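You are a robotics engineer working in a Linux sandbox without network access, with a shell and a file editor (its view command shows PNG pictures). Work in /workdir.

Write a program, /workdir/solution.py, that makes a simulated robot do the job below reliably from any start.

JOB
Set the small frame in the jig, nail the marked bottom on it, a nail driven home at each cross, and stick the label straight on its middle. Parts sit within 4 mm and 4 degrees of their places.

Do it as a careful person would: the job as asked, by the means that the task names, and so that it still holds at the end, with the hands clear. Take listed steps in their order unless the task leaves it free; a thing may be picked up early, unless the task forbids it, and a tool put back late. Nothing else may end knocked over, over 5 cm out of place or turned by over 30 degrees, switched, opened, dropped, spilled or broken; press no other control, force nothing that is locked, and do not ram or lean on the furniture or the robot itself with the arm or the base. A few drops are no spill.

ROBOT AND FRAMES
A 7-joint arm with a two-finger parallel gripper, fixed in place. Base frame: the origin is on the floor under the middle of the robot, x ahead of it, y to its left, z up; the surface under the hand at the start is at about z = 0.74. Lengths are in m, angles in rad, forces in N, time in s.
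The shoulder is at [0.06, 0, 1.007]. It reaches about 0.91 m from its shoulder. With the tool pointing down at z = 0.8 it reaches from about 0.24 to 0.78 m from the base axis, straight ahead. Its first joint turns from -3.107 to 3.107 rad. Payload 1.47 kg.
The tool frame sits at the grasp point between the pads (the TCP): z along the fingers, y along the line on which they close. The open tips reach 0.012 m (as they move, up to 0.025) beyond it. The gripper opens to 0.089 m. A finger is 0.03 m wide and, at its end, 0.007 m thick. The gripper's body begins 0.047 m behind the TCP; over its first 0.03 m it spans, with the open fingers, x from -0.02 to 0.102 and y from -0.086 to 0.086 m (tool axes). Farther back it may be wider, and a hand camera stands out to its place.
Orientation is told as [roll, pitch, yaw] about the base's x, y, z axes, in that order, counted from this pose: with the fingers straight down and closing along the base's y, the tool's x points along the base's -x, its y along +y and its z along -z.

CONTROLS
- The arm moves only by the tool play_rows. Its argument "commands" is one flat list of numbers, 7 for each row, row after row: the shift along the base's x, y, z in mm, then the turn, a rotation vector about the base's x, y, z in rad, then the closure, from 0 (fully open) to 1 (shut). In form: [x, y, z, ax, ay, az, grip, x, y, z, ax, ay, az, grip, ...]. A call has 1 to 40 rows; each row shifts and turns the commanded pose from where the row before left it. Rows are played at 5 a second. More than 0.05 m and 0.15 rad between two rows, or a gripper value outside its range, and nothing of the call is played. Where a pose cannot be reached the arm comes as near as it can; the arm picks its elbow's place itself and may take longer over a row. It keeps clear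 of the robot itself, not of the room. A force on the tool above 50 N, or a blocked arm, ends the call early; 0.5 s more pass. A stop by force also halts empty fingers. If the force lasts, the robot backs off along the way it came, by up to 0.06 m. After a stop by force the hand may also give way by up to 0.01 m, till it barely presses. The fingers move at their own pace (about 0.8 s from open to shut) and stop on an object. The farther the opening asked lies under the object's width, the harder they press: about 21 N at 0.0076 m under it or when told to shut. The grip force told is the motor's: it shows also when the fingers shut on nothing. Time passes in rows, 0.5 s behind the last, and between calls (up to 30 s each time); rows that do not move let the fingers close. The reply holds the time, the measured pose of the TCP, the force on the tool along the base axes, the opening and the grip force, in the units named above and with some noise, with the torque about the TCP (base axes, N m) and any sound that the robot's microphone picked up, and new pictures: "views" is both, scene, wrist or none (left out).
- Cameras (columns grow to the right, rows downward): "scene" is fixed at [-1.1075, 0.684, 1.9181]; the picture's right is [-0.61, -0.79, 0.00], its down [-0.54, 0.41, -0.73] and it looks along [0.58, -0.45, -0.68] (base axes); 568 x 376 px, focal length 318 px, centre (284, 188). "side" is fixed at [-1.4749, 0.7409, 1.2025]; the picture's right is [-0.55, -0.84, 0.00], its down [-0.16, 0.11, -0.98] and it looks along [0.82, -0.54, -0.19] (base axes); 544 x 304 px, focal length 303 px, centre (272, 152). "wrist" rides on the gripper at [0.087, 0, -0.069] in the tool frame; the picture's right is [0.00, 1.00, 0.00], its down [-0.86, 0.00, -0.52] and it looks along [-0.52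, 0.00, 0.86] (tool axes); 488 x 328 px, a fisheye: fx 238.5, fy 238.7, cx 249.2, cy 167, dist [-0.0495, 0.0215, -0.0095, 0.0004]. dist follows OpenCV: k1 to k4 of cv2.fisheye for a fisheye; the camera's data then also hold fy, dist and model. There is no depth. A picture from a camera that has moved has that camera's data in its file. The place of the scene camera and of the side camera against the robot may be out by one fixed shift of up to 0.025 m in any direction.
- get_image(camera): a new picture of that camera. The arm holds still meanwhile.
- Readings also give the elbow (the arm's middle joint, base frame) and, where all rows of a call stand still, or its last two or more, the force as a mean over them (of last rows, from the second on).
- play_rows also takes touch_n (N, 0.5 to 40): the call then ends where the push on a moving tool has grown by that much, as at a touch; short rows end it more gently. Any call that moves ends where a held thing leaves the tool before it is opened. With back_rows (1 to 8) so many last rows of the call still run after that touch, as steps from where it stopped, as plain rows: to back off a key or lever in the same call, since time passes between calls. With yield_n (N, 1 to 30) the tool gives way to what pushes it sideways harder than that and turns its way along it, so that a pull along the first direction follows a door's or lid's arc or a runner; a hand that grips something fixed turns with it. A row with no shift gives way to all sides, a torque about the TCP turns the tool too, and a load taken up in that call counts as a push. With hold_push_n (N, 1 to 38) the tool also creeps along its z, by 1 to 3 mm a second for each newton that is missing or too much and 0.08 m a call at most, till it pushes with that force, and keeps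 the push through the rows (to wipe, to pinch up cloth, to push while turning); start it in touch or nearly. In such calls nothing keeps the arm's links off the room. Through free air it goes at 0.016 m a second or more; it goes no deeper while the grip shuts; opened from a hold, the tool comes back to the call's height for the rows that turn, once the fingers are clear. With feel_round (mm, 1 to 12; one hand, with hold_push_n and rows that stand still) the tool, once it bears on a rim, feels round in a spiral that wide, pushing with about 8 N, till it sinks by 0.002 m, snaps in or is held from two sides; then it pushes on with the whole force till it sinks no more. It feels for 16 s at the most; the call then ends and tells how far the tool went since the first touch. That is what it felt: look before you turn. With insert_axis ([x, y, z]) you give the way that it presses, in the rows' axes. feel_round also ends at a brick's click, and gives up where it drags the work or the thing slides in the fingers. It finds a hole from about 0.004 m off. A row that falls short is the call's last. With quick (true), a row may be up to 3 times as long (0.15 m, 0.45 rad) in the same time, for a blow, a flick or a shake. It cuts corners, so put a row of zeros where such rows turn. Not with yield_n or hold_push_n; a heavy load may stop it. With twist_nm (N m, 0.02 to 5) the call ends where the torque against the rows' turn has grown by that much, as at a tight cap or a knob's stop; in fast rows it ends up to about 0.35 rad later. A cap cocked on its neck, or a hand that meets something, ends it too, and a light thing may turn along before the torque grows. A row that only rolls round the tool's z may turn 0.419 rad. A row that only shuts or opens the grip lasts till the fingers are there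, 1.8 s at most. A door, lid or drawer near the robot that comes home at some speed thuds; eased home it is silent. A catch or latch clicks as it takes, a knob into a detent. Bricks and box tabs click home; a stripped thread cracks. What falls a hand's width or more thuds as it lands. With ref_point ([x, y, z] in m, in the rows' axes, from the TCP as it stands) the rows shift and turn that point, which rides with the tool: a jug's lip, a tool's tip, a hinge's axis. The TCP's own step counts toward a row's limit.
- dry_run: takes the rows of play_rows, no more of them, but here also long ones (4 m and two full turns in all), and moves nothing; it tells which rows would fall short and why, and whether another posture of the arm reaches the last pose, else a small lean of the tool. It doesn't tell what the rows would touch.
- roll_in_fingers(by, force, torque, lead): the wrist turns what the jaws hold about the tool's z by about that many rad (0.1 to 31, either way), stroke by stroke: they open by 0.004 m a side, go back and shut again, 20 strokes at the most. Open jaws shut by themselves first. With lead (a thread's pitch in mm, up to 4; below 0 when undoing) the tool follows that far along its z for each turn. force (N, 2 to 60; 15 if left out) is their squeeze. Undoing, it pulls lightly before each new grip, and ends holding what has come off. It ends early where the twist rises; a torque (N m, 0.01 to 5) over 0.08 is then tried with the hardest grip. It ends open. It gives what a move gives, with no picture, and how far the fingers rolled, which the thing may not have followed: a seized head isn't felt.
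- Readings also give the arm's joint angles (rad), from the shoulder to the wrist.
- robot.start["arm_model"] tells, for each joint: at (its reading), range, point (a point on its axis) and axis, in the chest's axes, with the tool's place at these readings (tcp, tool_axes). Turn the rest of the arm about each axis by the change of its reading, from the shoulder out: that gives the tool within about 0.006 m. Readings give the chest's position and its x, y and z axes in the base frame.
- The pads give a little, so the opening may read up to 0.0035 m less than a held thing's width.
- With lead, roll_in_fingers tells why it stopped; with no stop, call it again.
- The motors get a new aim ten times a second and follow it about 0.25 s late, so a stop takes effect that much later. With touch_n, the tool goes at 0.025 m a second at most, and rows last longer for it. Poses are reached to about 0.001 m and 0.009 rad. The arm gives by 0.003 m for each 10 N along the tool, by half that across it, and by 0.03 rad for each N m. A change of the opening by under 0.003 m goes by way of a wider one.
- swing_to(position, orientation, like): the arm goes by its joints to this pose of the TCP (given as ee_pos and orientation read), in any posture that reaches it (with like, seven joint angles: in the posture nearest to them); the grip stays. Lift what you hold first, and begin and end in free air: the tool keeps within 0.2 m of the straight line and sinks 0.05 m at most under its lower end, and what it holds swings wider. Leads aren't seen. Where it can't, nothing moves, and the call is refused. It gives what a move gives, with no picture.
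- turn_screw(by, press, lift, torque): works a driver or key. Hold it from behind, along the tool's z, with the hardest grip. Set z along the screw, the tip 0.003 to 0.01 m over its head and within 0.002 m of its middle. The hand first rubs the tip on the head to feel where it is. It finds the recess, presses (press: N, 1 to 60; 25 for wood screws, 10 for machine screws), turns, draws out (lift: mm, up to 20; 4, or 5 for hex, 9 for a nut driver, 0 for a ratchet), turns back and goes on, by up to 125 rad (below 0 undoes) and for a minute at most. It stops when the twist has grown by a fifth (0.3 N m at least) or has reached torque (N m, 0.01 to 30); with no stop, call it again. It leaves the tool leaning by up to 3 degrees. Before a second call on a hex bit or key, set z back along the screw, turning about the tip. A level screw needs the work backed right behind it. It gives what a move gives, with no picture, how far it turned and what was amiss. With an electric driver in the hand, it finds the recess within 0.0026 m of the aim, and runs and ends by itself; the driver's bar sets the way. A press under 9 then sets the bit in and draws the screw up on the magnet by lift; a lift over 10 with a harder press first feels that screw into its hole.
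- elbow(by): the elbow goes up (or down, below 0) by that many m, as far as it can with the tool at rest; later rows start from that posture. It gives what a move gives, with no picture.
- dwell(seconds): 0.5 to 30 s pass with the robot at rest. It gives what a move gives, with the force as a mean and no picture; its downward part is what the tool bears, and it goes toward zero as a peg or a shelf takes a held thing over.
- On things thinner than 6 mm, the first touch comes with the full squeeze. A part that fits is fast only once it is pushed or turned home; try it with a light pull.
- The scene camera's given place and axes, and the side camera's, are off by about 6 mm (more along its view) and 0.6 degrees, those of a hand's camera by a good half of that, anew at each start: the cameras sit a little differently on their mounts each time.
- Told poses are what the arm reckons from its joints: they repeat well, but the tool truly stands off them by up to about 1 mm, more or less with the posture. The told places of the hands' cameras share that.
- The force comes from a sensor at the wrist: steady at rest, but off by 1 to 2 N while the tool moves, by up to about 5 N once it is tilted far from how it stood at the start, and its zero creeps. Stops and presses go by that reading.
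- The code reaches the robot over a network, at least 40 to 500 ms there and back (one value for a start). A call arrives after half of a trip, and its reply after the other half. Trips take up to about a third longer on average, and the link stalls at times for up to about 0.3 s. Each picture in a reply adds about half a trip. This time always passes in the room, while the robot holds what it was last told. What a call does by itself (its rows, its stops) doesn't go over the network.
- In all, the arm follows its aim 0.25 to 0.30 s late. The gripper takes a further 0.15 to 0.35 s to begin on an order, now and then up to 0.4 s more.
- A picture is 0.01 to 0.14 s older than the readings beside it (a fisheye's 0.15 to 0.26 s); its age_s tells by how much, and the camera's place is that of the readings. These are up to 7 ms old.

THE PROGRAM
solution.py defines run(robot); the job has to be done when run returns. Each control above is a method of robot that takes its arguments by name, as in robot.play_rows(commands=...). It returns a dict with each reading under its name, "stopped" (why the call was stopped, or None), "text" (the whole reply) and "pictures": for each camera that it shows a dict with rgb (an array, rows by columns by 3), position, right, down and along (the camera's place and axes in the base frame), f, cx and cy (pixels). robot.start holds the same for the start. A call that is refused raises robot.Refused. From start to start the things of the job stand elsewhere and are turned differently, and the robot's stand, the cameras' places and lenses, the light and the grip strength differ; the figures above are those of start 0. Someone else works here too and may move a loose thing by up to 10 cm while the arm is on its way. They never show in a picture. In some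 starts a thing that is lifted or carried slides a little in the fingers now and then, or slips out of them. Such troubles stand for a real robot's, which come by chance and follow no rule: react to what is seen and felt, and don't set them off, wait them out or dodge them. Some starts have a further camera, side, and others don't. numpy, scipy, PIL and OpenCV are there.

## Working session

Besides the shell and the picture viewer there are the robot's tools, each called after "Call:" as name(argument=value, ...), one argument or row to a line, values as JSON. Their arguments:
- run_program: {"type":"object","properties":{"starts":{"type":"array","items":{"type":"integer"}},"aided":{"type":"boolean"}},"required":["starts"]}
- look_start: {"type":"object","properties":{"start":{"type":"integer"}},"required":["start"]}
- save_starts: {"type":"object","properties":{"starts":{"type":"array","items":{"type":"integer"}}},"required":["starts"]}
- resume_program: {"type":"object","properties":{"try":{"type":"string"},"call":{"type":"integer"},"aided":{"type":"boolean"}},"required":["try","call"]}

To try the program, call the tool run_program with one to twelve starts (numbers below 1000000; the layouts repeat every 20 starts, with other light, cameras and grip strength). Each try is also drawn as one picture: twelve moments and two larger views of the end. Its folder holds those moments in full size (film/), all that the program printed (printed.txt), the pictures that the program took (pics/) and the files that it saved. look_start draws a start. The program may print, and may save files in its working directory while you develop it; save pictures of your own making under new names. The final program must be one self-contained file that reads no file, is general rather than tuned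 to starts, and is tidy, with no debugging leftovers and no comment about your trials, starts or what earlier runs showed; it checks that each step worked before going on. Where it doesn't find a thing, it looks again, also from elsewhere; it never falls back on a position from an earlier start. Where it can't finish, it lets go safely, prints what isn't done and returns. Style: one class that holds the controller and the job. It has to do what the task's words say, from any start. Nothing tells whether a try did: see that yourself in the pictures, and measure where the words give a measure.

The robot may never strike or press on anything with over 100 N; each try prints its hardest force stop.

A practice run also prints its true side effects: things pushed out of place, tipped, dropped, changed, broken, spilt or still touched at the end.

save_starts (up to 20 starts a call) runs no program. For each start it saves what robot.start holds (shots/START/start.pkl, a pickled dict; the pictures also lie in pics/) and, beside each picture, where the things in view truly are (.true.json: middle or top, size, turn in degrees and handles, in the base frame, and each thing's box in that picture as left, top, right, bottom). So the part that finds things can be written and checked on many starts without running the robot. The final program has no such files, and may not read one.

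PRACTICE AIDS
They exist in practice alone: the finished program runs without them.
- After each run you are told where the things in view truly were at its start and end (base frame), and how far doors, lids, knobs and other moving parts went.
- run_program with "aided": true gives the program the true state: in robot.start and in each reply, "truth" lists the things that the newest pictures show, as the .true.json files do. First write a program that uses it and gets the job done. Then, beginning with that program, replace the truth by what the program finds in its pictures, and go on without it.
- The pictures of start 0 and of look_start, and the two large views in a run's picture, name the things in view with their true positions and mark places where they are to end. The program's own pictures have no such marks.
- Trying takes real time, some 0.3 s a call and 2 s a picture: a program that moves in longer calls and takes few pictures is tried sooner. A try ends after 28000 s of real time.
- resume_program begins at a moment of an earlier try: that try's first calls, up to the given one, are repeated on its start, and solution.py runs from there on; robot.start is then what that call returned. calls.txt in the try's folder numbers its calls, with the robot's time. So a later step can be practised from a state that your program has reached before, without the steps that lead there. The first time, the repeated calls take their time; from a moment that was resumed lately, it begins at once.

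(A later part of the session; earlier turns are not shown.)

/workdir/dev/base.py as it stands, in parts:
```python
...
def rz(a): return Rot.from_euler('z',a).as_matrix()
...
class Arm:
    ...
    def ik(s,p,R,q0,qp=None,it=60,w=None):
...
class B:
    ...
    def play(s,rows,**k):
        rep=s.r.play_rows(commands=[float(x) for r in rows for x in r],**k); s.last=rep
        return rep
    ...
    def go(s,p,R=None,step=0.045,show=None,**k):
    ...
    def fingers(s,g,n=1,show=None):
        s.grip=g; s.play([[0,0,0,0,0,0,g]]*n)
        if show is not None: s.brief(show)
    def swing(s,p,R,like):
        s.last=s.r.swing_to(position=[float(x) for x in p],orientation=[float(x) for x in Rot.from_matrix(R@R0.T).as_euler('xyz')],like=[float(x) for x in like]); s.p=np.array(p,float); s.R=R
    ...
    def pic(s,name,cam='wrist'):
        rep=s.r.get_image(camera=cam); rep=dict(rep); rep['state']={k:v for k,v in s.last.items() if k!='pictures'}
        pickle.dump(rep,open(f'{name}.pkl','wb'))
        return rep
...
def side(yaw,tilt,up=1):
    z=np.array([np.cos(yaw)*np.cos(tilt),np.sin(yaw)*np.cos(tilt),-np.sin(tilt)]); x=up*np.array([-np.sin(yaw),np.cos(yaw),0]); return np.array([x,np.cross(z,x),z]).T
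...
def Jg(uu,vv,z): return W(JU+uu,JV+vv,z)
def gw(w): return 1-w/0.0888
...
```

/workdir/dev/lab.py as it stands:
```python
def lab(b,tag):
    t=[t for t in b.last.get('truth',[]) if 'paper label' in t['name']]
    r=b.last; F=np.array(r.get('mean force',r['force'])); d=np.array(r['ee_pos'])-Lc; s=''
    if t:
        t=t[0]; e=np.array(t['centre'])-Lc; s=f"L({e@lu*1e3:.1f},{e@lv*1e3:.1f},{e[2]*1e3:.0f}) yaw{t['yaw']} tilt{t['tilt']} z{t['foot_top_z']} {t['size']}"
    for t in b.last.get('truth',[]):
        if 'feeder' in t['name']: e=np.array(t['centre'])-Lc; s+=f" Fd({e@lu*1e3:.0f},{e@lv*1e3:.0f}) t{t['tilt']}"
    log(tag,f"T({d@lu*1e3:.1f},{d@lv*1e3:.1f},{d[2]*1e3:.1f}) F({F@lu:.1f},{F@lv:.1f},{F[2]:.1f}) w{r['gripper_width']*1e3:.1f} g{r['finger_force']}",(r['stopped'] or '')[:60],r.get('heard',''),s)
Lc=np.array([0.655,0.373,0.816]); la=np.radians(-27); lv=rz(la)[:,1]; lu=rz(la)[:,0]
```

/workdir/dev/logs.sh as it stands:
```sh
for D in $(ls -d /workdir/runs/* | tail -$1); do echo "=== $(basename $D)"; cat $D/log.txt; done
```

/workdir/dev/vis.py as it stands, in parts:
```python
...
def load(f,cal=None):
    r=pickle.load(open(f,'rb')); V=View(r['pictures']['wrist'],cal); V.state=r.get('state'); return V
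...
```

View /tmp/a.png

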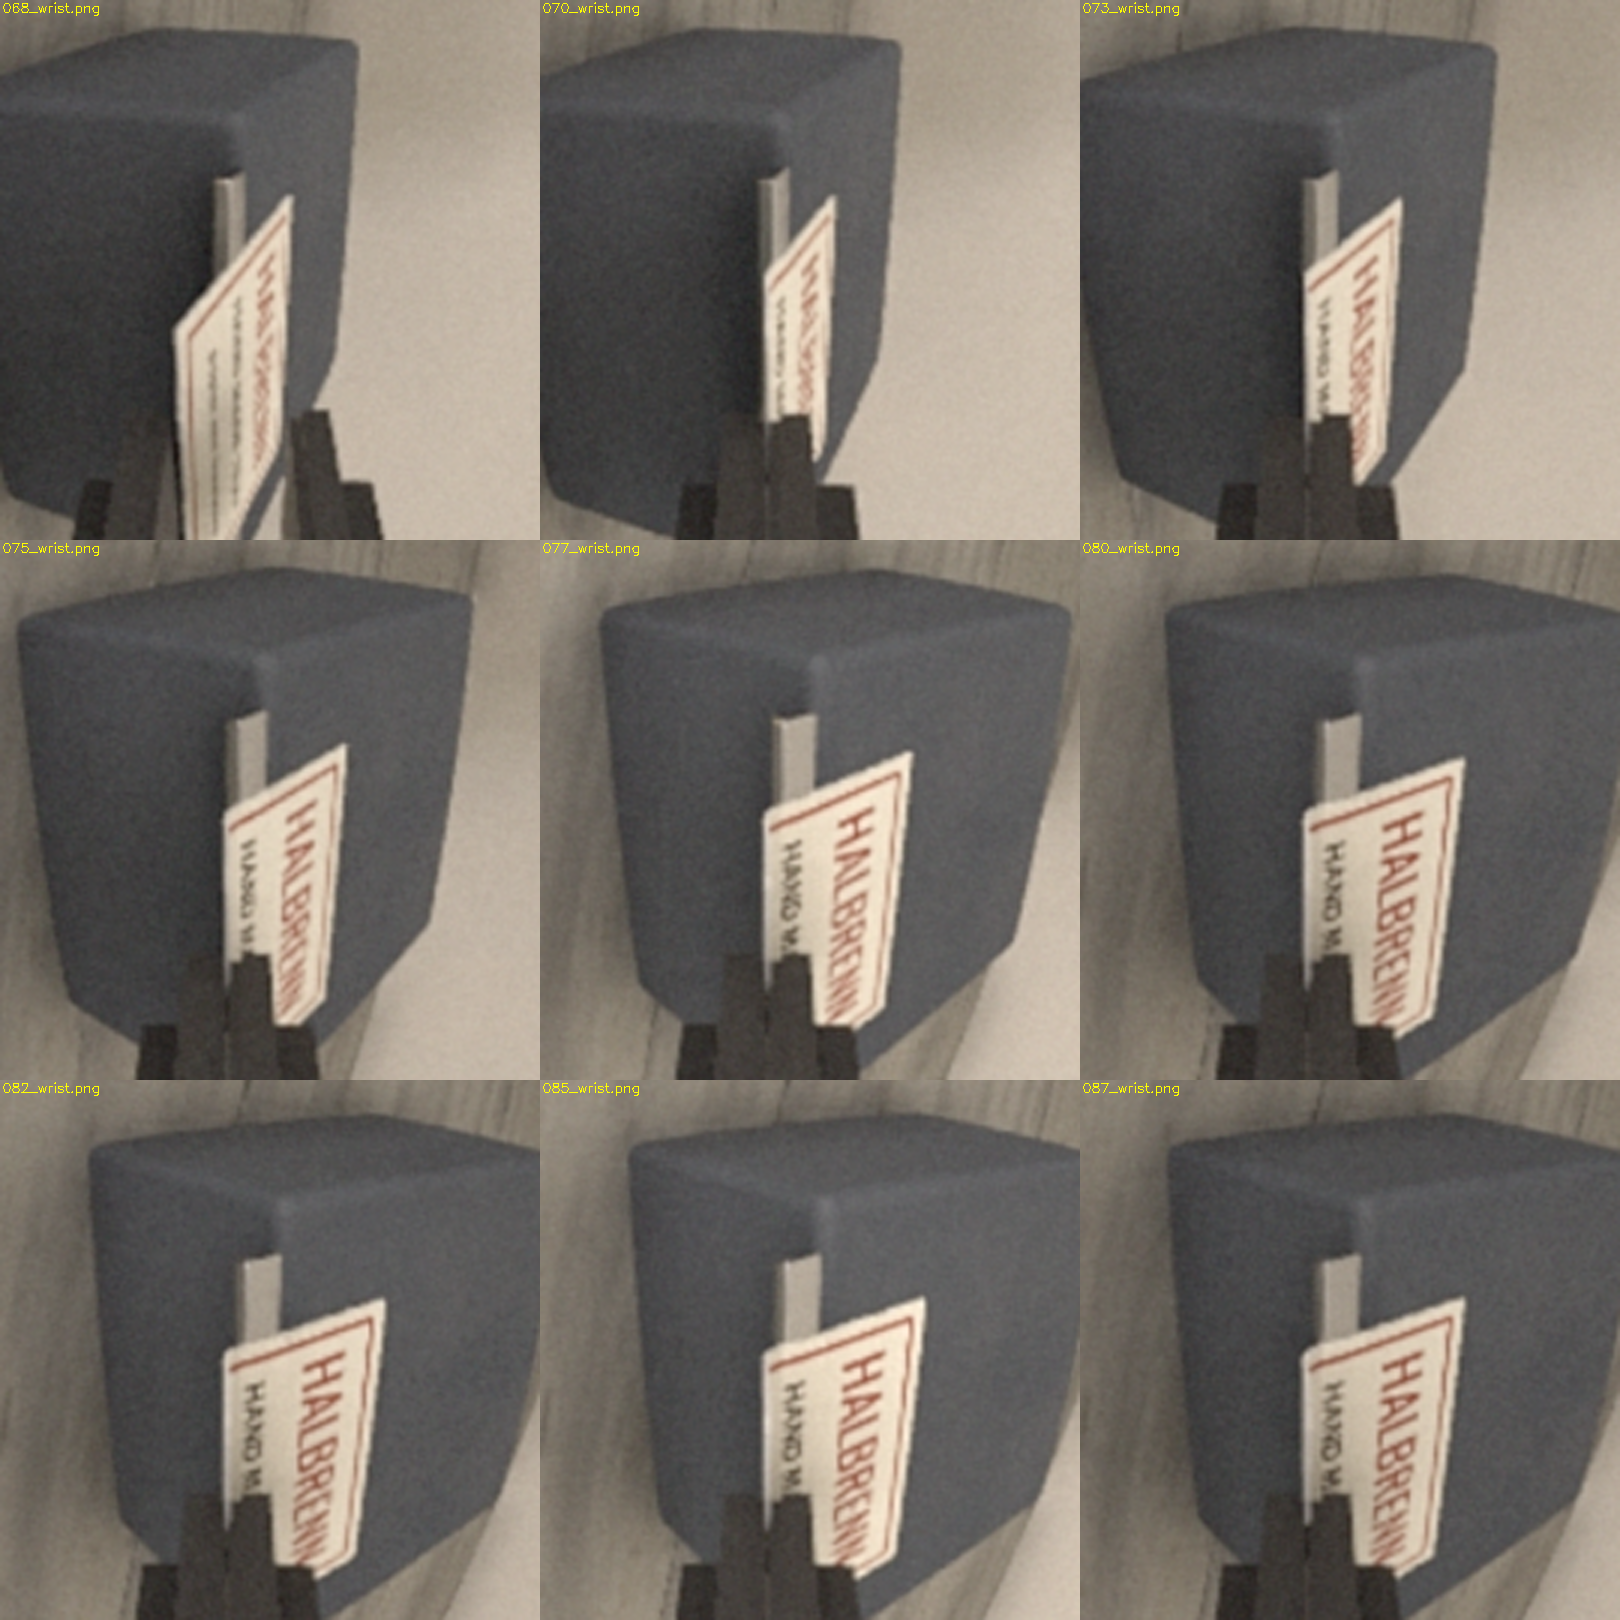

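```bash
cd /workdir; cat dev/base.py dev/lab.py > solution.py; cat >> solution.py <<'EOF'
def run(robot):
    b=B(robot,None); b.brief=lambda *a:None
    b.arm=Arm(pickle.load(open('/workdir/shots/0/start.pkl','rb')))
    T=0.35
    H=Lc-lv*0.007
    def pose(T,d): 
        R=side(la+np.pi/2,T,-1); return H-R[:,2]*(0.0232+d),R
    tcp,R=pose(T,0.015)
    p=tcp-lv*0.04+Z*0.08
    q,e=b.arm.ik(p,R,[0.17,0.4,0.15,2.05,1.95,0.77,-0.91])
    b.go(b.p+Z*0.03); b.swing(p,R,q); lab(b,'sw')
    b.grip=gw(0.02); b.go(tcp-lv*0.03,R,step=0.02); lab(b,'front')
    b.go(tcp,R,step=0.005,views='wrist'); lab(b,'in')
    b.fingers(1,4); b.pic('p0'); lab(b,'shut')
    d=0.015
    for T in np.arange(0.5,2.2,0.2):
        b.go(*pose(T,d),step=0.005); b.play([[0,0,0,0,0,0,1]]*3)
        for k in range(4):
            f=np.array(b.last['mean force'])@b.R[:,2]
            if f>3: break
            d+=0.001; b.go(*pose(T,d),step=0.005); b.play([[0,0,0,0,0,0,1]]*3)
        b.play([[0,0,0,0,0,0,1]]*3,views='wrist'); lab(b,f'T{T:.1f} d{d*1e3:.0f} {np.round(b.last["joint angles"][4:],1)}')
        if np.linalg.norm(b.last['force'])>10: break
EOF
```

```text
(no output)
```

Call:
resume_program(
  try="024_start20",
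  call=48,
  aided=true,
)

```text
start 20: the program ran to its end; ended at 131 s after 45 calls; force stops 0; side effects: nj label is still touched; picture: runs/046_start20/film.png
truly, at the start (base frame, m): small frame middle [0.034, 0.636, 0.763], turned -62.0 degrees; marked bottom middle [0.154, 0.748, 0.788], turned -45.0 degrees; paper label middle [0.655, 0.373, 0.816], turned -27.0 degrees; peen hammer middle [0.436, 0.17, 0.788], turned -45.0 degrees
truly, at the end (base frame, m): small frame middle [0.324, 0.494, 0.775], turned -45.0 degrees; marked bottom middle [0.323, 0.493, 0.801], turned -47.0 degrees; paper label middle [0.659, 0.384, 0.827], turned -27.0 degrees; label feeder middle [0.679, 0.42, 0.777], turned -27.0 degrees; peen hammer middle [0.436, 0.17, 0.788], turned -45.0 degrees; leaflet middle [0.48, 0.782, 0.873], turned -48.0 degrees
```

```bash
cd /workdir; bash dev/logs.sh 1
```

```text
=== 046_start20
sw T(0.4,-83.0,92.7) F(-0.6,-0.1,-0.1) w88.4 g0.1   L(0.0,0.0,0) yaw-27.0 tilt0 z[0.815, 0.816] [0.07, 0.06, 0.0] Fd(0,53) t0
front T(-0.0,-72.9,13.1) F(-0.6,0.6,0.1) w20.1 g0.1   L(0.0,0.0,0) yaw-27.0 tilt0 z[0.815, 0.816] [0.07, 0.06, 0.0] Fd(0,53) t0
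in T(-0.8,-42.3,13.7) F(-0.8,0.3,0.1) w20.1 g0.0   L(0.0,0.0,0) yaw-27.0 tilt0 z[0.815, 0.816] [0.07, 0.06, 0.0] Fd(0,53) t0
shut T(-0.6,-44.1,12.0) F(-0.9,-0.7,0.2) w0.3 g23.6   L(0.0,0.0,3) yaw-27.0 tilt0 z[0.815, 0.823] [0.07, 0.06, 0.0] Fd(0,53) t0
T0.5 d17 [ 1.9  0.6 -0.9] T(-0.7,-41.8,16.7) F(0.4,2.2,-7.5) w0.3 g23.4   L(0.4,1.3,5) yaw-27.0 tilt0 z[0.815, 0.826] [0.07, 0.06, 0.0] Fd(0,53) t0
T0.7 d17 [ 1.5  0.4 -0.4] T(-0.7,-37.9,23.3) F(0.4,0.1,-9.6) w0.3 g23.7   L(-0.0,2.2,6) yaw-27.0 tilt0 z[0.815, 0.829] [0.07, 0.06, 0.0] Fd(0,53) t0
T0.9 d17 [1.1 0.4 0.1] T(-0.6,-32.4,28.7) F(-1.6,-2.9,-7.7) w0.7 g23.1   L(-0.0,4.5,8) yaw-28.0 tilt0 z[0.816, 0.833] [0.07, 0.06, 0.0] Fd(0,53) t0
T1.1 d17 [0.7 0.6 0.5] T(-0.7,-26.1,33.3) F(-0.2,-3.6,-7.4) w0.7 g23.5   L(-0.9,6.3,10) yaw-28.0 tilt1 z[0.816, 0.835] [0.07, 0.06, 0.0] Fd(0,53) t1
T1.3 d17 [0.5 0.8 0.7] T(-0.4,-19.2,36.6) F(-0.3,-4.5,-6.7) w0.7 g23.4   L(-0.5,7.6,11) yaw-28.0 tilt1 z[0.816, 0.837] [0.07, 0.06, 0.0] Fd(0,53) t1
T1.5 d17 [0.4 1.2 0.8] T(-0.4,-12.0,37.5) F(-0.4,-5.0,-6.8) w0.7 g24.0   L(-0.5,9.8,11) yaw-28.0 tilt1 z[0.816, 0.837] [0.07, 0.06, 0.0] Fd(0,53) t1
T1.7 d17 [0.3 1.6 1. ] T(-0.4,-5.5,38.6) F(-1.0,-5.7,-5.5) w0.7 g23.7   L(-0.1,11.2,11) yaw-27.0 tilt1 z[0.817, 0.838] [0.07, 0.06, 0.0] Fd(0,54) t1
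T1.9 d17 [0.3 1.6 1. ] T(-0.3,-5.2,38.8) F(-1.1,-5.8,-5.6) w0.3 g23.8   L(-0.1,11.2,11) yaw-27.0 tilt2 z[0.816, 0.838] [0.07, 0.06, 0.0] Fd(1,53) t0
T2.1 d21 [0.3 1.6 1. ] T(-1.4,-5.4,40.0) F(0.3,0.4,0.4) w0.3 g23.8   L(-1.4,11.6,11) yaw-27.0 tilt10 z[0.815, 0.839] [0.07, 0.06, 0.0] Fd(0,53) t0
```

```bash
cd /workdir; cat > dev/labtest.py <<'EOF'
def run(robot):
    b=B(robot,None); b.brief=lambda *a:None
    b.arm=Arm(pickle.load(open('/workdir/shots/0/start.pkl','rb')))
    H=Lc-lv*0.007
    def pose(T,d): 
        R=side(la+np.pi/2,T,-1); return H-R[:,2]*(0.0232+d),R
    tcp,R=pose(0.35,0.015)
    p=tcp-lv*0.04+Z*0.08
    q,e=b.arm.ik(p,R,[0.17,0.4,0.15,2.05,1.95,0.77,-0.91])
    b.go(b.p+Z*0.03); b.swing(p,R,q)
    b.grip=gw(0.02); b.go(tcp-lv*0.03,R,step=0.02)
    b.go(tcp,R,step=0.005)
    b.fingers(1,4)
    d=0.0145
    for T in np.linspace(0.35,TE,7)[1:]:
        b.go(*pose(T,d),step=0.005)
    b.play([[0,0,0,0,0,0,1]]*3,views='wrist'); lab(b,'turned')
    for k in range(NS):
        F=np.array(b.last['mean force'])
        if np.linalg.norm(F)<FM: d+=0.0005
        b.go(*pose(T,d),step=0.005); b.play([[0,0,0,0,0,0,1]]*8,views='wrist'); lab(b,f't{b.last["time_s"]} d{d*1e3:.1f}')
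        if d>0.026: break
    for d in (0.035,0.05,0.07):
        b.go(*pose(T,d),step=0.005,touch_n=3); b.play([[0,0,0,0,0,0,1]]*8,views='wrist'); lab(b,f't{b.last["time_s"]} d{d*1e3:.1f}')
EOF
(cat dev/base.py dev/lab.py dev/labtest.py; echo "TE=1.5; NS=26; FM=7") > solution.py
```

```text
(no output)
```

Call:
resume_program(
  try="024_start20",
  call=48,
  aided=true,
)

```text
start 20: the program ran to its end; ended at 186 s after 70 calls; force stops 0; side effects: nj label is still touched; picture: runs/047_start20/film.png
truly, at the start (base frame, m): small frame middle [0.034, 0.636, 0.763], turned -62.0 degrees; marked bottom middle [0.154, 0.748, 0.788], turned -45.0 degrees; paper label middle [0.655, 0.373, 0.816], turned -27.0 degrees; peen hammer middle [0.436, 0.17, 0.788], turned -45.0 degrees
truly, at the end (base frame, m): small frame middle [0.324, 0.494, 0.775], turned -45.0 degrees; marked bottom middle [0.323, 0.493, 0.801], turned -47.0 degrees; paper label middle [0.656, 0.376, 0.868], turned -27.0 degrees; label feeder middle [0.68, 0.42, 0.777], turned -27.0 degrees; peen hammer middle [0.436, 0.17, 0.788], turned -45.0 degrees
```

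```bash
cd /workdir; bash dev/logs.sh 1 | sed 's/\[0.07, 0.06, 0.0\]//'
```

```text
=== 047_start20
turned T(0.2,-12.8,35.1) F(0.4,-6.2,-4.8) w0.7 g23.5   L(-0.1,8.9,10) yaw-27.0 tilt0 z[0.815, 0.836]  Fd(0,53) t0
t98.5 d14.5 T(0.2,-12.8,35.2) F(-0.1,-6.7,-4.7) w0.7 g23.9   L(-0.1,8.9,10) yaw-27.0 tilt0 z[0.815, 0.836]  Fd(0,53) t0
t101.6 d14.5 T(0.3,-12.7,35.3) F(-0.0,-6.4,-4.3) w0.7 g24.2   L(-0.1,8.9,10) yaw-27.0 tilt0 z[0.815, 0.836]  Fd(0,53) t0
t104.6 d14.5 T(0.3,-12.7,35.4) F(0.3,-6.6,-3.9) w0.3 g24.0   L(-0.1,8.9,10) yaw-27.0 tilt0 z[0.815, 0.836]  Fd(0,53) t0
t107.7 d14.5 T(0.2,-12.6,35.5) F(0.4,-6.8,-3.5) w0.3 g23.6   L(-0.1,8.9,10) yaw-27.0 tilt0 z[0.815, 0.836]  Fd(0,53) t0
t110.7 d14.5 T(0.2,-12.5,35.9) F(0.5,-6.7,-3.4) w0.3 g24.4   L(-0.5,9.8,10) yaw-27.0 tilt0 z[0.815, 0.836]  Fd(0,53) t0
t114.0 d14.5 T(0.2,-12.5,36.1) F(0.5,-6.7,-3.3) w0.3 g23.4   L(-0.5,9.8,10) yaw-27.0 tilt0 z[0.815, 0.836]  Fd(0,53) t0
t117.0 d14.5 T(0.1,-12.4,36.3) F(0.5,-6.8,-2.7) w0.3 g23.9   L(-0.5,9.8,10) yaw-27.0 tilt0 z[0.815, 0.836]  Fd(1,53) t0
t120.0 d14.5 T(0.0,-12.4,36.4) F(0.3,-7.0,-2.7) w0.3 g23.6   L(-0.5,9.8,10) yaw-27.0 tilt0 z[0.815, 0.836]  Fd(1,53) t0
t123.1 d14.5 T(0.0,-12.3,36.4) F(0.4,-6.6,-2.7) w0.3 g24.0   L(-0.5,9.8,10) yaw-27.0 tilt0 z[0.815, 0.836]  Fd(1,53) t0
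t126.1 d14.5 T(-0.0,-12.3,36.4) F(0.3,-6.6,-2.5) w0.3 g23.5   L(-0.5,9.8,10) yaw-27.0 tilt0 z[0.815, 0.836]  Fd(1,53) t0
t129.2 d14.5 T(-0.1,-12.2,36.3) F(0.2,-6.8,-2.5) w0.3 g23.7   L(-0.5,9.8,10) yaw-27.0 tilt0 z[0.815, 0.836]  Fd(1,53) t0
t132.2 d14.5 T(-0.1,-12.1,36.4) F(-0.0,-6.4,-2.6) w0.3 g23.3   L(0.4,10.3,10) yaw-27.0 tilt0 z[0.815, 0.836]  Fd(1,53) t0
t135.3 d15.0 T(-0.1,-10.2,38.4) F(-0.1,-2.4,-1.2) w0.3 g23.8   L(0.4,12.5,11) yaw-27.0 tilt7 z[0.815, 0.838]  Fd(1,53) t0
t138.3 d15.5 T(-0.1,-10.2,38.3) F(0.1,0.1,0.5) w0.3 g24.0   L(0.4,12.5,11) yaw-27.0 tilt6 z[0.815, 0.838]  Fd(1,53) t0
t141.4 d16.0 T(-0.4,-10.2,39.4) F(0.2,-0.1,0.5) w0.3 g24.2   L(0.4,12.5,11) yaw-27.0 tilt9 z[0.815, 0.839]  Fd(1,53) t0
t144.5 d16.5 T(-0.4,-10.2,39.4) F(0.2,-0.2,0.3) w0.3 g23.6   L(-0.5,12.1,11) yaw-27.0 tilt9 z[0.815, 0.839]  Fd(1,53) t0
t147.5 d17.0 T(-0.1,-10.3,40.4) F(0.2,-0.4,0.1) w0.3 g23.6   L(-0.5,12.1,12) yaw-27.0 tilt12 z[0.815, 0.84]  Fd(1,53) t0
t150.6 d17.5 T(-0.1,-10.3,40.4) F(0.3,-0.5,0.2) w0.3 g23.6   L(-0.5,12.1,12) yaw-27.0 tilt12 z[0.815, 0.84]  Fd(1,53) t0
t153.6 d18.0 T(-0.1,-10.3,41.6) F(0.1,-0.3,-0.0) w0.3 g23.8   L(-0.5,12.1,12) yaw-27.0 tilt15 z[0.815, 0.841]  Fd(1,53) t0
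t156.6 d18.5 T(-0.1,-10.3,41.6) F(0.2,-0.4,0.1) w0.3 g23.5   L(-0.5,12.1,12) yaw-27.0 tilt15 z[0.815, 0.841]  Fd(1,53) t0
t159.6 d19.0 T(-0.1,-10.1,42.4) F(0.4,0.0,0.2) w0.3 g23.9   L(-0.5,12.1,13) yaw-27.0 tilt18 z[0.815, 0.842]  Fd(1,53) t0
t162.7 d19.5 T(-0.1,-10.1,42.4) F(0.6,-0.1,0.3) w0.3 g23.4   L(-0.5,12.1,13) yaw-27.0 tilt18 z[0.815, 0.842]  Fd(1,53) t0
t165.7 d20.0 T(-0.0,-10.1,43.5) F(0.3,-0.0,0.4) w0.3 g24.0   L(-0.5,12.1,13) yaw-27.0 tilt21 z[0.815, 0.843]  Fd(1,53) t0
t168.7 d20.5 T(0.0,-10.2,43.5) F(0.2,-0.2,0.5) w0.3 g23.7   L(-0.5,12.1,13) yaw-27.0 tilt21 z[0.815, 0.843]  Fd(1,53) t0
t171.8 d21.0 T(-0.1,-10.3,44.4) F(0.1,-0.2,0.4) w0.3 g23.8   L(-0.1,11.2,14) yaw-27.0 tilt22 z[0.815, 0.844]  Fd(1,53) t0
t174.8 d21.5 T(-0.1,-10.3,44.4) F(-0.1,-0.3,0.3) w0.3 g23.5   L(-0.1,11.2,14) yaw-27.0 tilt22 z[0.815, 0.844]  Fd(1,53) t0
t178.2 d35.0 T(-0.5,-11.0,58.4) F(-0.2,-0.4,0.3) w0.3 g23.9   L(-1.0,8.5,21) yaw-27.0 tilt34 z[0.815, 0.858]  Fd(1,53) t0
t181.7 d50.0 T(-0.6,-11.8,73.0) F(0.5,-0.0,0.4) w0.3 g23.4   L(-0.9,6.3,34) yaw-27.0 tilt39 z[0.827, 0.873]  Fd(1,53) t0
t185.5 d70.0 T(-0.5,-13.4,93.4) F(0.5,-0.2,0.5) w0.3 g24.2   L(-0.5,3.1,52) yaw-27.0 tilt46 z[0.843, 0.893]  Fd(1,53) t0
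```

```bash
cd /workdir; sed -i 's/H=Lc-lv\*0.007/H=Lc-lv*0.008/; s/d=0.0145/d=0.014/; s/pose(0.35,0.015)/pose(0.35,0.014)/' dev/labtest.py; (cat dev/base.py dev/lab.py dev/labtest.py; echo "TE=0.5; NS=30; FM=6.5") > solution.py
```

```text
(no output)
```

Call:
resume_program(
  try="024_start20",
  call=48,
  aided=true,
)

```text
start 20: the program ran to its end; ended at 196 s after 78 calls; force stops 0; side effects: nj label is still touched; picture: runs/048_start20/film.png
truly, at the start (base frame, m): small frame middle [0.034, 0.636, 0.763], turned -62.0 degrees; marked bottom middle [0.154, 0.748, 0.788], turned -45.0 degrees; paper label middle [0.655, 0.373, 0.816], turned -27.0 degrees; peen hammer middle [0.436, 0.17, 0.788], turned -45.0 degrees
truly, at the end (base frame, m): small frame middle [0.324, 0.494, 0.775], turned -45.0 degrees; marked bottom middle [0.323, 0.493, 0.801], turned -47.0 degrees; paper label middle [0.655, 0.374, 0.821], turned -28.0 degrees; label feeder middle [0.679, 0.42, 0.778], turned -28.0 degrees; peen hammer middle [0.436, 0.17, 0.788], turned -45.0 degrees
```

```bash
cd /workdir; bash dev/logs.sh 1 | sed 's/\[0.07, 0.06, 0.0\]//; s/yaw-27.0//; s/ g2[0-9.]*//'
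```

```text
=== 048_start20
turned T(-0.6,-41.4,16.9) F(-2.5,-2.1,-7.1) w0.7   L(0.4,1.3,5)  tilt0 z[0.815, 0.826]  Fd(0,53) t0
t98.0 d14.0 T(-0.5,-41.2,16.9) F(-2.7,-2.6,-7.1) w0.7   L(0.4,1.3,5)  tilt0 z[0.815, 0.826]  Fd(1,53) t0
t101.0 d14.0 T(-0.3,-41.2,17.0) F(-3.3,-2.6,-7.3) w0.3   L(0.4,1.3,5)  tilt0 z[0.815, 0.826]  Fd(1,53) t0
t104.1 d14.0 T(-0.1,-41.2,17.0) F(-3.0,-2.8,-7.5) w0.3   L(0.4,1.3,5)  tilt0 z[0.815, 0.826]  Fd(1,53) t0
t107.1 d14.0 T(-0.0,-41.3,17.1) F(-2.9,-3.0,-7.6) w0.3   L(0.4,1.3,5)  tilt0 z[0.815, 0.826]  Fd(1,53) t0
t110.2 d14.0 T(0.3,-41.3,17.1) F(-2.5,-2.6,-7.8) w0.3   L(0.4,1.3,5)  tilt0 z[0.815, 0.826]  Fd(1,53) t0
t113.2 d14.0 T(0.2,-41.2,17.3) F(-2.2,-2.6,-8.0) w0.3   L(1.3,1.8,5)  tilt0 z[0.816, 0.826]  Fd(1,53) t0
t116.3 d14.0 T(0.4,-41.0,17.5) F(-1.5,-2.4,-7.3) w0.3   L(1.3,1.8,5)  tilt0 z[0.816, 0.827]  Fd(1,53) t0
t119.3 d14.0 T(0.4,-41.0,17.6) F(-1.2,-2.6,-7.7) w0.3   L(1.3,1.8,5)  tilt0 z[0.816, 0.827]  Fd(1,53) t0
t122.3 d14.0 T(0.4,-41.0,17.6) F(-1.0,-2.3,-7.8) w0.3   L(1.3,1.8,5)  tilt0 z[0.816, 0.827]  Fd(1,53) t0
t125.4 d14.0 T(0.5,-40.9,17.6) F(-0.7,-2.5,-7.5) w0.3   L(1.3,1.8,5)  tilt0 z[0.816, 0.827]  Fd(1,53) t0
t128.4 d14.0 T(0.5,-40.9,17.6) F(-0.6,-2.5,-7.7) w0.3   L(1.3,1.8,5)  tilt0 z[0.816, 0.827]  Fd(1,53) t0
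t131.4 d14.0 T(0.4,-40.8,17.8) F(-0.7,-2.1,-7.8) w0.3   L(1.3,1.8,5)  tilt0 z[0.816, 0.827]  Fd(1,53) t0
t134.5 d14.0 T(0.3,-40.7,17.8) F(-0.7,-2.3,-7.6) w0.3   L(1.3,1.8,5)  tilt0 z[0.816, 0.827]  Fd(1,53) t0
t137.6 d14.0 T(0.4,-40.8,17.7) F(-0.6,-2.2,-7.7) w0.3   L(1.3,1.8,5)  tilt0 z[0.816, 0.827]  Fd(1,53) t0
t140.6 d14.0 T(0.3,-40.8,17.7) F(-0.9,-2.5,-7.7) w0.3   L(1.3,1.8,5)  tilt0 z[0.816, 0.827]  Fd(1,53) t0
t143.6 d14.0 T(0.3,-40.9,17.8) F(-0.9,-2.6,-7.8) w0.3   L(1.3,1.8,5)  tilt0 z[0.816, 0.827]  Fd(1,53) t0
t146.7 d14.0 T(0.3,-40.8,17.8) F(-0.9,-2.8,-7.7) w0.3   L(1.3,1.8,5)  tilt0 z[0.816, 0.827]  Fd(1,53) t0
t149.7 d14.0 T(0.3,-40.9,17.8) F(-0.8,-3.0,-7.7) w0.3   L(1.3,1.8,5)  tilt0 z[0.816, 0.827]  Fd(1,53) t0
t152.8 d14.0 T(0.2,-41.0,17.7) F(-1.0,-2.9,-7.7) w0.3   L(1.3,1.8,5)  tilt0 z[0.816, 0.827]  Fd(1,53) t0
t155.8 d14.0 T(0.3,-41.1,17.8) F(-1.1,-3.0,-7.4) w0.3   L(1.3,1.8,5)  tilt0 z[0.816, 0.827]  Fd(1,53) t0
t158.8 d14.0 T(0.3,-41.1,17.8) F(-0.9,-2.9,-7.4) w0.3   L(1.3,1.8,5)  tilt0 z[0.816, 0.827]  Fd(1,53) t0
t161.8 d14.0 T(0.4,-41.2,17.8) F(-0.8,-3.2,-7.3) w0.3   L(1.3,1.8,5)  tilt0 z[0.816, 0.827]  Fd(1,53) t0
t164.8 d14.0 T(0.4,-41.2,17.8) F(-0.9,-3.4,-7.2) w0.3   L(1.3,1.8,5)  tilt0 z[0.816, 0.827]  Fd(1,53) t0
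t167.9 d14.0 T(0.4,-41.2,17.8) F(-1.0,-3.4,-7.2) w0.3   L(1.3,1.8,5)  tilt0 z[0.816, 0.827]  Fd(1,53) t0
t170.9 d14.0 T(0.5,-41.1,17.9) F(-0.6,-3.2,-7.6) w0.3   L(1.3,1.8,5)  tilt0 z[0.816, 0.827]  Fd(1,53) t0
t173.9 d14.0 T(0.5,-41.1,17.8) F(-0.6,-3.1,-7.4) w0.3   L(1.3,1.8,5)  tilt0 z[0.815, 0.827]  Fd(1,53) t0
t177.0 d14.0 T(0.5,-41.1,17.9) F(-0.8,-3.2,-7.1) w0.3   L(1.3,1.8,5)  tilt0 z[0.816, 0.827]  Fd(1,53) t0
t180.0 d14.0 T(0.6,-41.1,17.9) F(-0.4,-3.2,-7.3) w0.3   L(1.3,1.8,5)  tilt0 z[0.816, 0.827]  Fd(1,53) t0
t183.0 d14.0 T(0.5,-41.1,17.9) F(-0.7,-3.1,-7.3) w0.3   L(1.3,1.8,5)  tilt0 z[0.816, 0.827]  Fd(1,53) t0
t186.2 d14.0 T(0.5,-41.1,17.9) F(-0.4,-3.2,-7.0) w0.7   L(1.3,1.8,5)  tilt0 z[0.815, 0.827]  Fd(1,53) t0
t189.4 d35.0 T(-0.4,-41.6,17.7) F(-1.3,-3.8,-6.8) w0.7   L(0.4,1.3,5)  tilt0 z[0.815, 0.826]  Fd(1,53) t0
t192.7 d50.0 T(-0.7,-41.8,17.9) F(-2.2,-4.2,-6.7) w0.7   L(0.4,1.3,5)  tilt0 z[0.815, 0.827]  Fd(1,53) t0
t195.8 d70.0 T(-0.8,-42.0,17.8) F(-2.5,-4.6,-6.5) w0.7   L(-0.5,0.9,5) yaw-28.0 tilt0 z[0.815, 0.827]  Fd(0,53) t0
```

```bash
cd /workdir; sed -i 's/w{r\[.gripper_width.\]\*1e3:.1f} g{r\[.finger_force.\]}"/M{np.array(r["""moment"""])@lu:.2f} w{r['"'"'gripper_width'"'"']*1e3:.1f}"/' dev/lab.py; sed -i 's/r\["""moment"""\]/MM/; s/^    r=b.last; F=/    r=b.last; MM=r["moment"]; F=/' dev/lab.py; sed -i "s/ {t\['size'\]}\"/\"/" dev/lab.py; cat > dev/labtest.py <<'EOF'
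def run(robot):
    b=B(robot,None); b.brief=lambda *a:None
    b.arm=Arm(pickle.load(open('/workdir/shots/0/start.pkl','rb')))
    H=Lc-lv*0.010-Z*0.0005
    def pose(T,d): 
        R=side(la+np.pi/2,T,-1); return H-R[:,2]*(0.0232+d),R
    def rest(tag,n=4): b.play([[0,0,0,0,0,0,b.grip]]*n,views='wrist'); lab(b,f'{tag} t{b.last["time_s"]}')
    d=0.004
    tcp,R=pose(0.15,d)
    p=tcp-lv*0.04+Z*0.08
    q,e=b.arm.ik(p,R,[0.17,0.4,0.15,2.05,1.95,0.77,-0.91])
    b.go(b.p+Z*0.03); b.swing(p,R,q)
    b.grip=gw(0.014); b.go(tcp-lv*0.03,R,step=0.02)
    b.go(tcp,R,step=0.005); rest('in')
    b.fingers(1,4); rest('shut')
    for T in np.arange(0.3,1.65,0.15):
        b.go(*pose(T,d),step=0.005); rest(f'T{T:.2f}')
    for k in range(3): rest('hold',30)
    for k in range(14):
        F=np.array(b.last['mean force'])
        if np.linalg.norm(F)<7: d+=0.0007
        b.go(*pose(T,d),step=0.005); rest(f'd{d*1e3:.1f}',8)
EOF
(cat dev/base.py dev/lab.py dev/labtest.py) > solution.py; python3 -m py_compile solution.py
```

```text
(no output)
```

Call:
resume_program(
  try="024_start20",
  call=48,
  aided=true,
)

```text
start 20: the program ran to its end; ended at 176 s after 56 calls; force stops 0; side effects: nj label is still touched; picture: runs/049_start20/film.png
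truly, at the start (base frame, m): small frame middle [0.034, 0.636, 0.763], turned -62.0 degrees; marked bottom middle [0.154, 0.748, 0.788], turned -45.0 degrees; paper label middle [0.655, 0.373, 0.816], turned -27.0 degrees; peen hammer middle [0.436, 0.17, 0.788], turned -45.0 degrees
truly, at the end (base frame, m): small frame middle [0.324, 0.494, 0.775], turned -45.0 degrees; marked bottom middle [0.323, 0.493, 0.801], turned -47.0 degrees; paper label middle [0.659, 0.381, 0.829], turned -27.0 degrees; label feeder middle [0.679, 0.42, 0.777], turned -27.0 degrees; peen hammer middle [0.436, 0.17, 0.788], turned -45.0 degrees; leaflet middle [0.48, 0.782, 0.873], turned -48.0 degrees
```

```bash
cd /workdir; bash dev/logs.sh 1 | sed 's/yaw-27.0//'
```

```text
=== 049_start20
in t87.8 T(-0.7,-37.0,3.4) F(-0.6,0.4,0.2) M-0.08 w13.5   L(0.0,0.0,0)  tilt0 z[0.815, 0.816] Fd(0,53) t0
shut t91.1 T(-0.6,-37.0,3.1) F(-0.3,0.3,0.3) M-0.10 w0.3   L(0.0,0.0,1)  tilt0 z[0.815, 0.819] Fd(0,53) t0
T0.30 t93.5 T(-0.3,-36.0,7.1) F(0.0,0.8,-0.4) M-0.03 w0.3   L(0.0,0.0,3)  tilt0 z[0.815, 0.822] Fd(0,53) t0
T0.45 t96.0 T(-0.3,-34.6,10.9) F(-0.2,1.3,-0.4) M-0.02 w0.3   L(-0.5,0.9,4)  tilt0 z[0.815, 0.824] Fd(0,53) t0
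T0.60 t98.5 T(-0.2,-32.8,14.3) F(-0.2,-1.3,-0.3) M-0.09 w0.3   L(0.4,1.3,5)  tilt0 z[0.815, 0.827] Fd(0,53) t0
T0.75 t101.0 T(-0.3,-30.3,17.5) F(-0.3,-1.9,-1.2) M-0.17 w0.3   L(-0.0,2.2,6)  tilt0 z[0.815, 0.83] Fd(0,53) t0
T0.90 t103.4 T(-0.2,-27.4,20.6) F(-0.1,-1.7,-1.5) M-0.09 w0.3   L(0.4,3.6,7)  tilt0 z[0.815, 0.832] Fd(0,53) t0
T1.05 t105.8 T(-0.1,-24.2,22.8) F(-0.6,-1.2,-0.3) M0.03 w0.3   L(-0.0,4.5,8)  tilt0 z[0.815, 0.833] Fd(0,53) t0
T1.20 t108.4 T(-0.0,-20.7,24.4) F(-0.0,-1.0,-1.6) M-0.08 w0.3   L(0.4,5.8,9)  tilt0 z[0.815, 0.835] Fd(0,53) t0
T1.35 t110.8 T(0.2,-16.7,25.7) F(0.1,0.0,-1.6) M0.01 w0.3   L(-0.5,7.6,9)  tilt0 z[0.815, 0.835] Fd(0,53) t0
T1.50 t113.5 T(0.1,-12.6,26.5) F(-0.4,-2.6,0.5) M-0.01 w0.3   L(-0.1,8.9,10)  tilt0 z[0.815, 0.836] Fd(0,53) t0
hold t120.1 T(0.1,-12.6,26.5) F(0.1,-2.6,1.0) M-0.07 w0.3   L(-0.1,8.9,10)  tilt0 z[0.815, 0.836] Fd(0,53) t0
hold t126.7 T(0.1,-12.6,26.5) F(0.5,-2.3,0.8) M-0.07 w0.3   L(-0.1,8.9,10)  tilt0 z[0.815, 0.836] Fd(0,53) t0
hold t133.4 T(0.2,-12.6,26.4) F(0.5,-2.2,0.8) M-0.06 w0.3   L(-0.1,8.9,9)  tilt0 z[0.815, 0.836] Fd(0,53) t0
d4.7 t136.4 T(0.1,-12.6,26.4) F(0.8,0.2,-2.0) M-0.02 w0.3   L(-0.1,8.9,9)  tilt0 z[0.815, 0.836] Fd(0,53) t0
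d5.4 t139.6 T(0.1,-12.6,26.4) F(0.1,-0.1,-4.7) M0.04 w0.3   L(-0.1,8.9,9)  tilt0 z[0.815, 0.836] Fd(0,53) t0
d6.1 t142.6 T(0.2,-12.6,26.5) F(0.3,-0.2,-5.3) M0.01 w0.3   L(-0.1,8.9,10)  tilt0 z[0.815, 0.836] Fd(0,53) t0
d6.8 t145.7 T(0.2,-12.6,26.6) F(0.3,-0.1,-7.7) M-0.04 w0.3   L(-0.1,8.9,10)  tilt0 z[0.815, 0.836] Fd(0,53) t0
d6.8 t148.9 T(0.2,-12.6,26.8) F(0.4,-0.8,-7.7) M0.05 w0.3   L(-0.1,8.9,10)  tilt0 z[0.815, 0.836] Fd(0,53) t0
d6.8 t151.9 T(0.4,-12.6,26.9) F(0.6,-0.3,-7.5) M-0.00 w0.3   L(-0.1,8.9,10)  tilt0 z[0.815, 0.836] Fd(0,53) t0
d6.8 t155.0 T(-0.2,-12.0,29.7) F(0.1,-0.2,0.4) M0.02 w0.3   L(-0.5,9.8,11)  tilt8 z[0.815, 0.839] Fd(0,53) t0
d7.5 t158.0 T(-0.2,-12.0,29.8) F(0.1,-0.3,0.5) M0.02 w0.3   L(-0.5,9.8,11)  tilt8 z[0.815, 0.839] Fd(0,53) t0
d8.2 t161.0 T(-0.3,-11.9,30.7) F(0.1,0.2,0.6) M-0.02 w0.3   L(-0.5,9.8,11)  tilt11 z[0.815, 0.84] Fd(0,53) t0
d8.9 t164.1 T(-0.3,-12.2,31.6) F(-0.0,-0.0,0.6) M-0.01 w0.3   L(-0.5,9.8,12)  tilt14 z[0.815, 0.84] Fd(0,53) t0
d9.6 t167.1 T(-0.3,-11.8,32.9) F(-0.1,-0.4,0.5) M0.06 w0.3   L(-0.1,8.9,12)  tilt17 z[0.815, 0.842] Fd(0,53) t0
d10.3 t170.1 T(-0.3,-11.8,32.9) F(-0.1,-0.5,0.4) M0.06 w0.3   L(-0.1,8.9,12)  tilt17 z[0.815, 0.842] Fd(0,53) t0
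d11.0 t173.2 T(-0.4,-11.9,33.5) F(-0.2,-0.3,0.5) M0.04 w0.3   L(-0.1,8.9,13)  tilt21 z[0.815, 0.843] Fd(0,53) t0
d11.7 t176.2 T(-0.4,-12.1,34.8) F(0.0,-0.1,0.4) M-0.00 w0.3   L(-0.1,8.9,13)  tilt24 z[0.815, 0.844] Fd(0,53) t0
```

```bash
cd /workdir; cat > /tmp/t.py <<'EOF'
exec(open('dev/base.py').read())
import json,glob
for s in range(20):
    st0=pickle.load(open(f'shots/{s}/start.pkl','rb')); arm=Arm(st0)
    T={}
    for f in glob.glob(f'shots/{s}/pics/*.true.json'):
        for t in json.load(open(f))['things']: T[t['name']]=t
    if 'paper label' not in T: print(s,'none',list(T)); continue
    L=np.array(T['paper label']['centre']); la=np.radians(T['paper label']['yaw']); lv=rz(la)[:,1]
    az=np.arctan2(L[1],L[0]-0.06); H=L-0.01*lv; out=[]
    for up in (1,-1):
        best=None
        for j5 in (2,-2,1,-1):
          for j7 in (-2,-1,1,2):
            R=side(la+np.pi/2,0.3,up); q,e=arm.ik(H-R[:,2]*0.027,R,[az,0.4,0.1,2.0,j5,0.8,j7],it=40)
            if e>1e-3: continue
            q0=q; m=0.3
            for th in np.arange(0.4,2.0,0.1):
                R=side(la+np.pi/2,th,up); q,e=arm.ik(H-R[:,2]*0.027,R,q,it=15)
                if e>1e-3: break
                m=th
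            if best is None or m>best[0]: best=(m,q0)
        out.append('none' if best is None else f'{best[0]:.1f} {best[1].round(1)}')
    print(s,f"r{np.hypot(L[0]-0.06,L[1]):.2f} rel{np.degrees(la+np.pi/2-az):.0f}",*out)
print(arm.rng.T)
EOF
python3 /tmp/t.py
```

```text
0 r0.70 rel31 1.6 [-0.6  1.5  1.1  1.9 -0.8 -0.3 -2.3] 1.6 [ 0.3  0.7  0.1  1.9  2.1  0.9 -1.1]
1 r0.79 rel41 1.2 [-0.5  1.8  1.4  1.4 -0.6  0.3 -2.7] 1.2 [ 0.2  1.   0.   1.3  1.8  0.9 -0.7]
2 r0.66 rel35 1.8 [-0.9  1.5  1.1  2.1 -0.8 -0.2 -2.5] 1.8 [ 0.1  0.6  0.   2.   2.1  1.  -1.1]
3 r0.71 rel35 1.6 [-0.9  1.6  1.2  1.9 -0.6 -0.1 -2.6] 1.6 [ 0.1  0.7  0.   1.8  2.   0.9 -1. ]
4 r0.74 rel5 1.5 [-0.1  1.1  0.7  1.9 -0.1 -0.9 -2.2] 1.5 [ 0.8  0.7 -0.5  1.9  3.   0.7 -1.1]
5 r0.68 rel34 1.7 [-0.8  1.5  1.1  2.  -0.8 -0.2 -2.5] 1.7 [ 0.2  0.6  0.   2.   2.1  0.9 -1.1]
6 r0.68 rel28 1.7 [-0.7  1.3  0.9  2.  -0.9 -0.5 -2.1] 1.7 [ 0.1  0.6  0.1  2.   2.2  0.9 -1.2]
7 r0.71 rel-14 1.6 [ 1.7  1.6 -1.3  1.8  3.1  0.3 -3.1] 1.6 [ 1.7  1.6 -1.3  1.8  3.1  0.3  0.1]
8 r0.56 rel5 1.9 [ 0.1  0.9 -0.5  2.5 -0.1 -1.5 -1.2] 1.9 [ 0.2  0.3 -0.5  2.5  3.   1.  -1.4]
9 r0.54 rel40 1.9 [-2.2  1.5  1.1  2.5 -0.8 -0.1 -2.7] 1.9 [-0.8  0.4 -0.   2.4  1.9  1.1 -1.2]
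10 r0.68 rel14 1.7 [ 0.3  0.9 -0.1  2.1 -0.5 -1.1 -1.4] 1.7 [ 0.3  0.5 -0.   2.1  2.7  0.8 -1.3]
11 r0.57 rel-9 1.9 [-0.8  0.4  0.5  2.5 -2.9  1.   1.3] 1.9 [-0.5  0.9  0.4  2.5  0.3 -1.5  1.3]
12 r0.81 rel-13 1.2 [ 0.6  1.2  0.2  1.4  0.6 -0.8 -2.1] 1.2 [ 1.4  1.6 -1.3  1.3  2.9  0.2  0.2]
13 r0.70 rel7 1.6 [-0.2  1.1  0.8  2.1 -0.1 -1.  -2.3] 1.6 [ 0.8  0.6 -0.4  2.   2.9  0.8 -1.2]
14 r0.80 rel12 1.3 [ 1.3  1.8 -1.4  1.7  3.1  1.  -3.1] 1.3 [ 0.4  0.9 -0.   1.5  2.7  0.6 -1.2]
15 r0.60 rel-2 1.9 [-0.6  0.9  0.5  2.4  0.  -1.4 -2. ] 1.9 [-0.7  1.   0.6  2.4  0.  -1.4  1.1]
16 r0.73 rel12 1.5 [-0.4  1.3  1.   1.9 -0.2 -0.8 -2.5] 1.5 [ 0.4  0.7 -0.   1.8  2.7  0.7 -1.3]
17 r0.58 rel0 1.9 [-0.   0.9  0.6  2.4 -0.  -1.4 -2.1] 1.9 [-0.1  1.   0.7  2.4 -0.  -1.4  1. ]
18 r0.69 rel36 1.7 [-0.9  1.6  1.2  2.  -0.6 -0.1 -2.6] 1.7 [ 0.1  0.7  0.   1.9  2.   0.9 -1. ]
19 r0.64 rel-8 1.8 [-0.   0.6  0.6  2.3 -2.9  0.9  1.1] 1.8 [ 0.4  0.9  0.4  2.2  0.2 -1.3  1.3]
[[-3.0543 -2.0246 -3.0543 -0.0524 -3.0543 -1.6581 -3.0543]
 [ 3.0543  2.0595  3.0543  3.1591  3.0543  3.1067  3.0543]]
```

```bash
cd /workdir; cat > dev/labtest.py <<'EOF'
def run(robot):
    b=B(robot,None); b.brief=lambda *a:None
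    b.arm=Arm(pickle.load(open('/workdir/shots/0/start.pkl','rb')))
    H=Lc-lv*0.010-Z*0.0005
    def pose(T,d): 
        R=side(la+np.pi/2,T,-1); return H-R[:,2]*(0.0232+d),R
    def rest(tag,n=4): b.play([[0,0,0,0,0,0,b.grip]]*n,views='wrist'); lab(b,f'{tag} t{b.last["time_s"]}')
    d=0.009
    tcp,R=pose(0.4,d)
    p=tcp-lv*0.04+Z*0.08
    q,e=b.arm.ik(p,R,[0.17,0.4,0.15,2.05,1.95,0.77,-0.91])
    b.go(b.p+Z*0.03); b.swing(p,R,q)
    b.grip=gw(0.02); b.go(tcp-lv*0.03,R,step=0.02)
    b.go(tcp,R,step=0.005); rest('in')
    b.fingers(1,4); rest('shut')
    for T in np.arange(0.55,1.2,0.15):
        b.go(*pose(T,d),step=0.005)
    rest('turned')
    for k in range(25):
        F=np.array(b.last['mean force'])
        if F@b.R[:,2]<6.5: d+=0.001
        b.go(*pose(T,d),step=0.005); rest(f'd{d*1e3:.1f}',8 if F@b.R[:,2]<6.5 else 25)
        if d>0.016: break
    b.go(*pose(T,0.09),step=0.01); rest('up')
    rest('up',20)
    R=side(a+np.pi/2,T,-1)
    b.go(Jg(0,-0.01,0.90)-R[:,2]*0.032,R,step=0.03); rest('over'); b.pic('p0'); b.pic('p1','scene')
EOF
(cat dev/base.py dev/lab.py dev/labtest.py) > solution.py; python3 -m py_compile solution.py
```

```text
(no output)
```

Call:
resume_program(
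  try="024_start20",
  call=48,
  aided=true,
)

```text
start 20: the program ran to its end; ended at 171 s after 46 calls; force stops 0; side effects: nj label is still touched; picture: runs/050_start20/film.png
truly, at the start (base frame, m): small frame middle [0.034, 0.636, 0.763], turned -62.0 degrees; marked bottom middle [0.154, 0.748, 0.788], turned -45.0 degrees; paper label middle [0.655, 0.373, 0.816], turned -27.0 degrees; peen hammer middle [0.436, 0.17, 0.788], turned -45.0 degrees
truly, at the end (base frame, m): small frame middle [0.324, 0.494, 0.775], turned -45.0 degrees; marked bottom middle [0.323, 0.493, 0.801], turned -47.0 degrees; wire nail middle [0.435, 0.318, 0.774], turned -45.0 degrees; wire nail middle [0.464, 0.346, 0.774], turned -45.0 degrees; paper label middle [0.319, 0.49, 0.889], turned -45.0 degrees; peen hammer middle [0.436, 0.17, 0.788], turned -45.0 degrees; leaflet middle [0.48, 0.782, 0.873], turned -48.0 degrees; label feeder middle [0.679, 0.42, 0.777], turned -27.0 degrees
```

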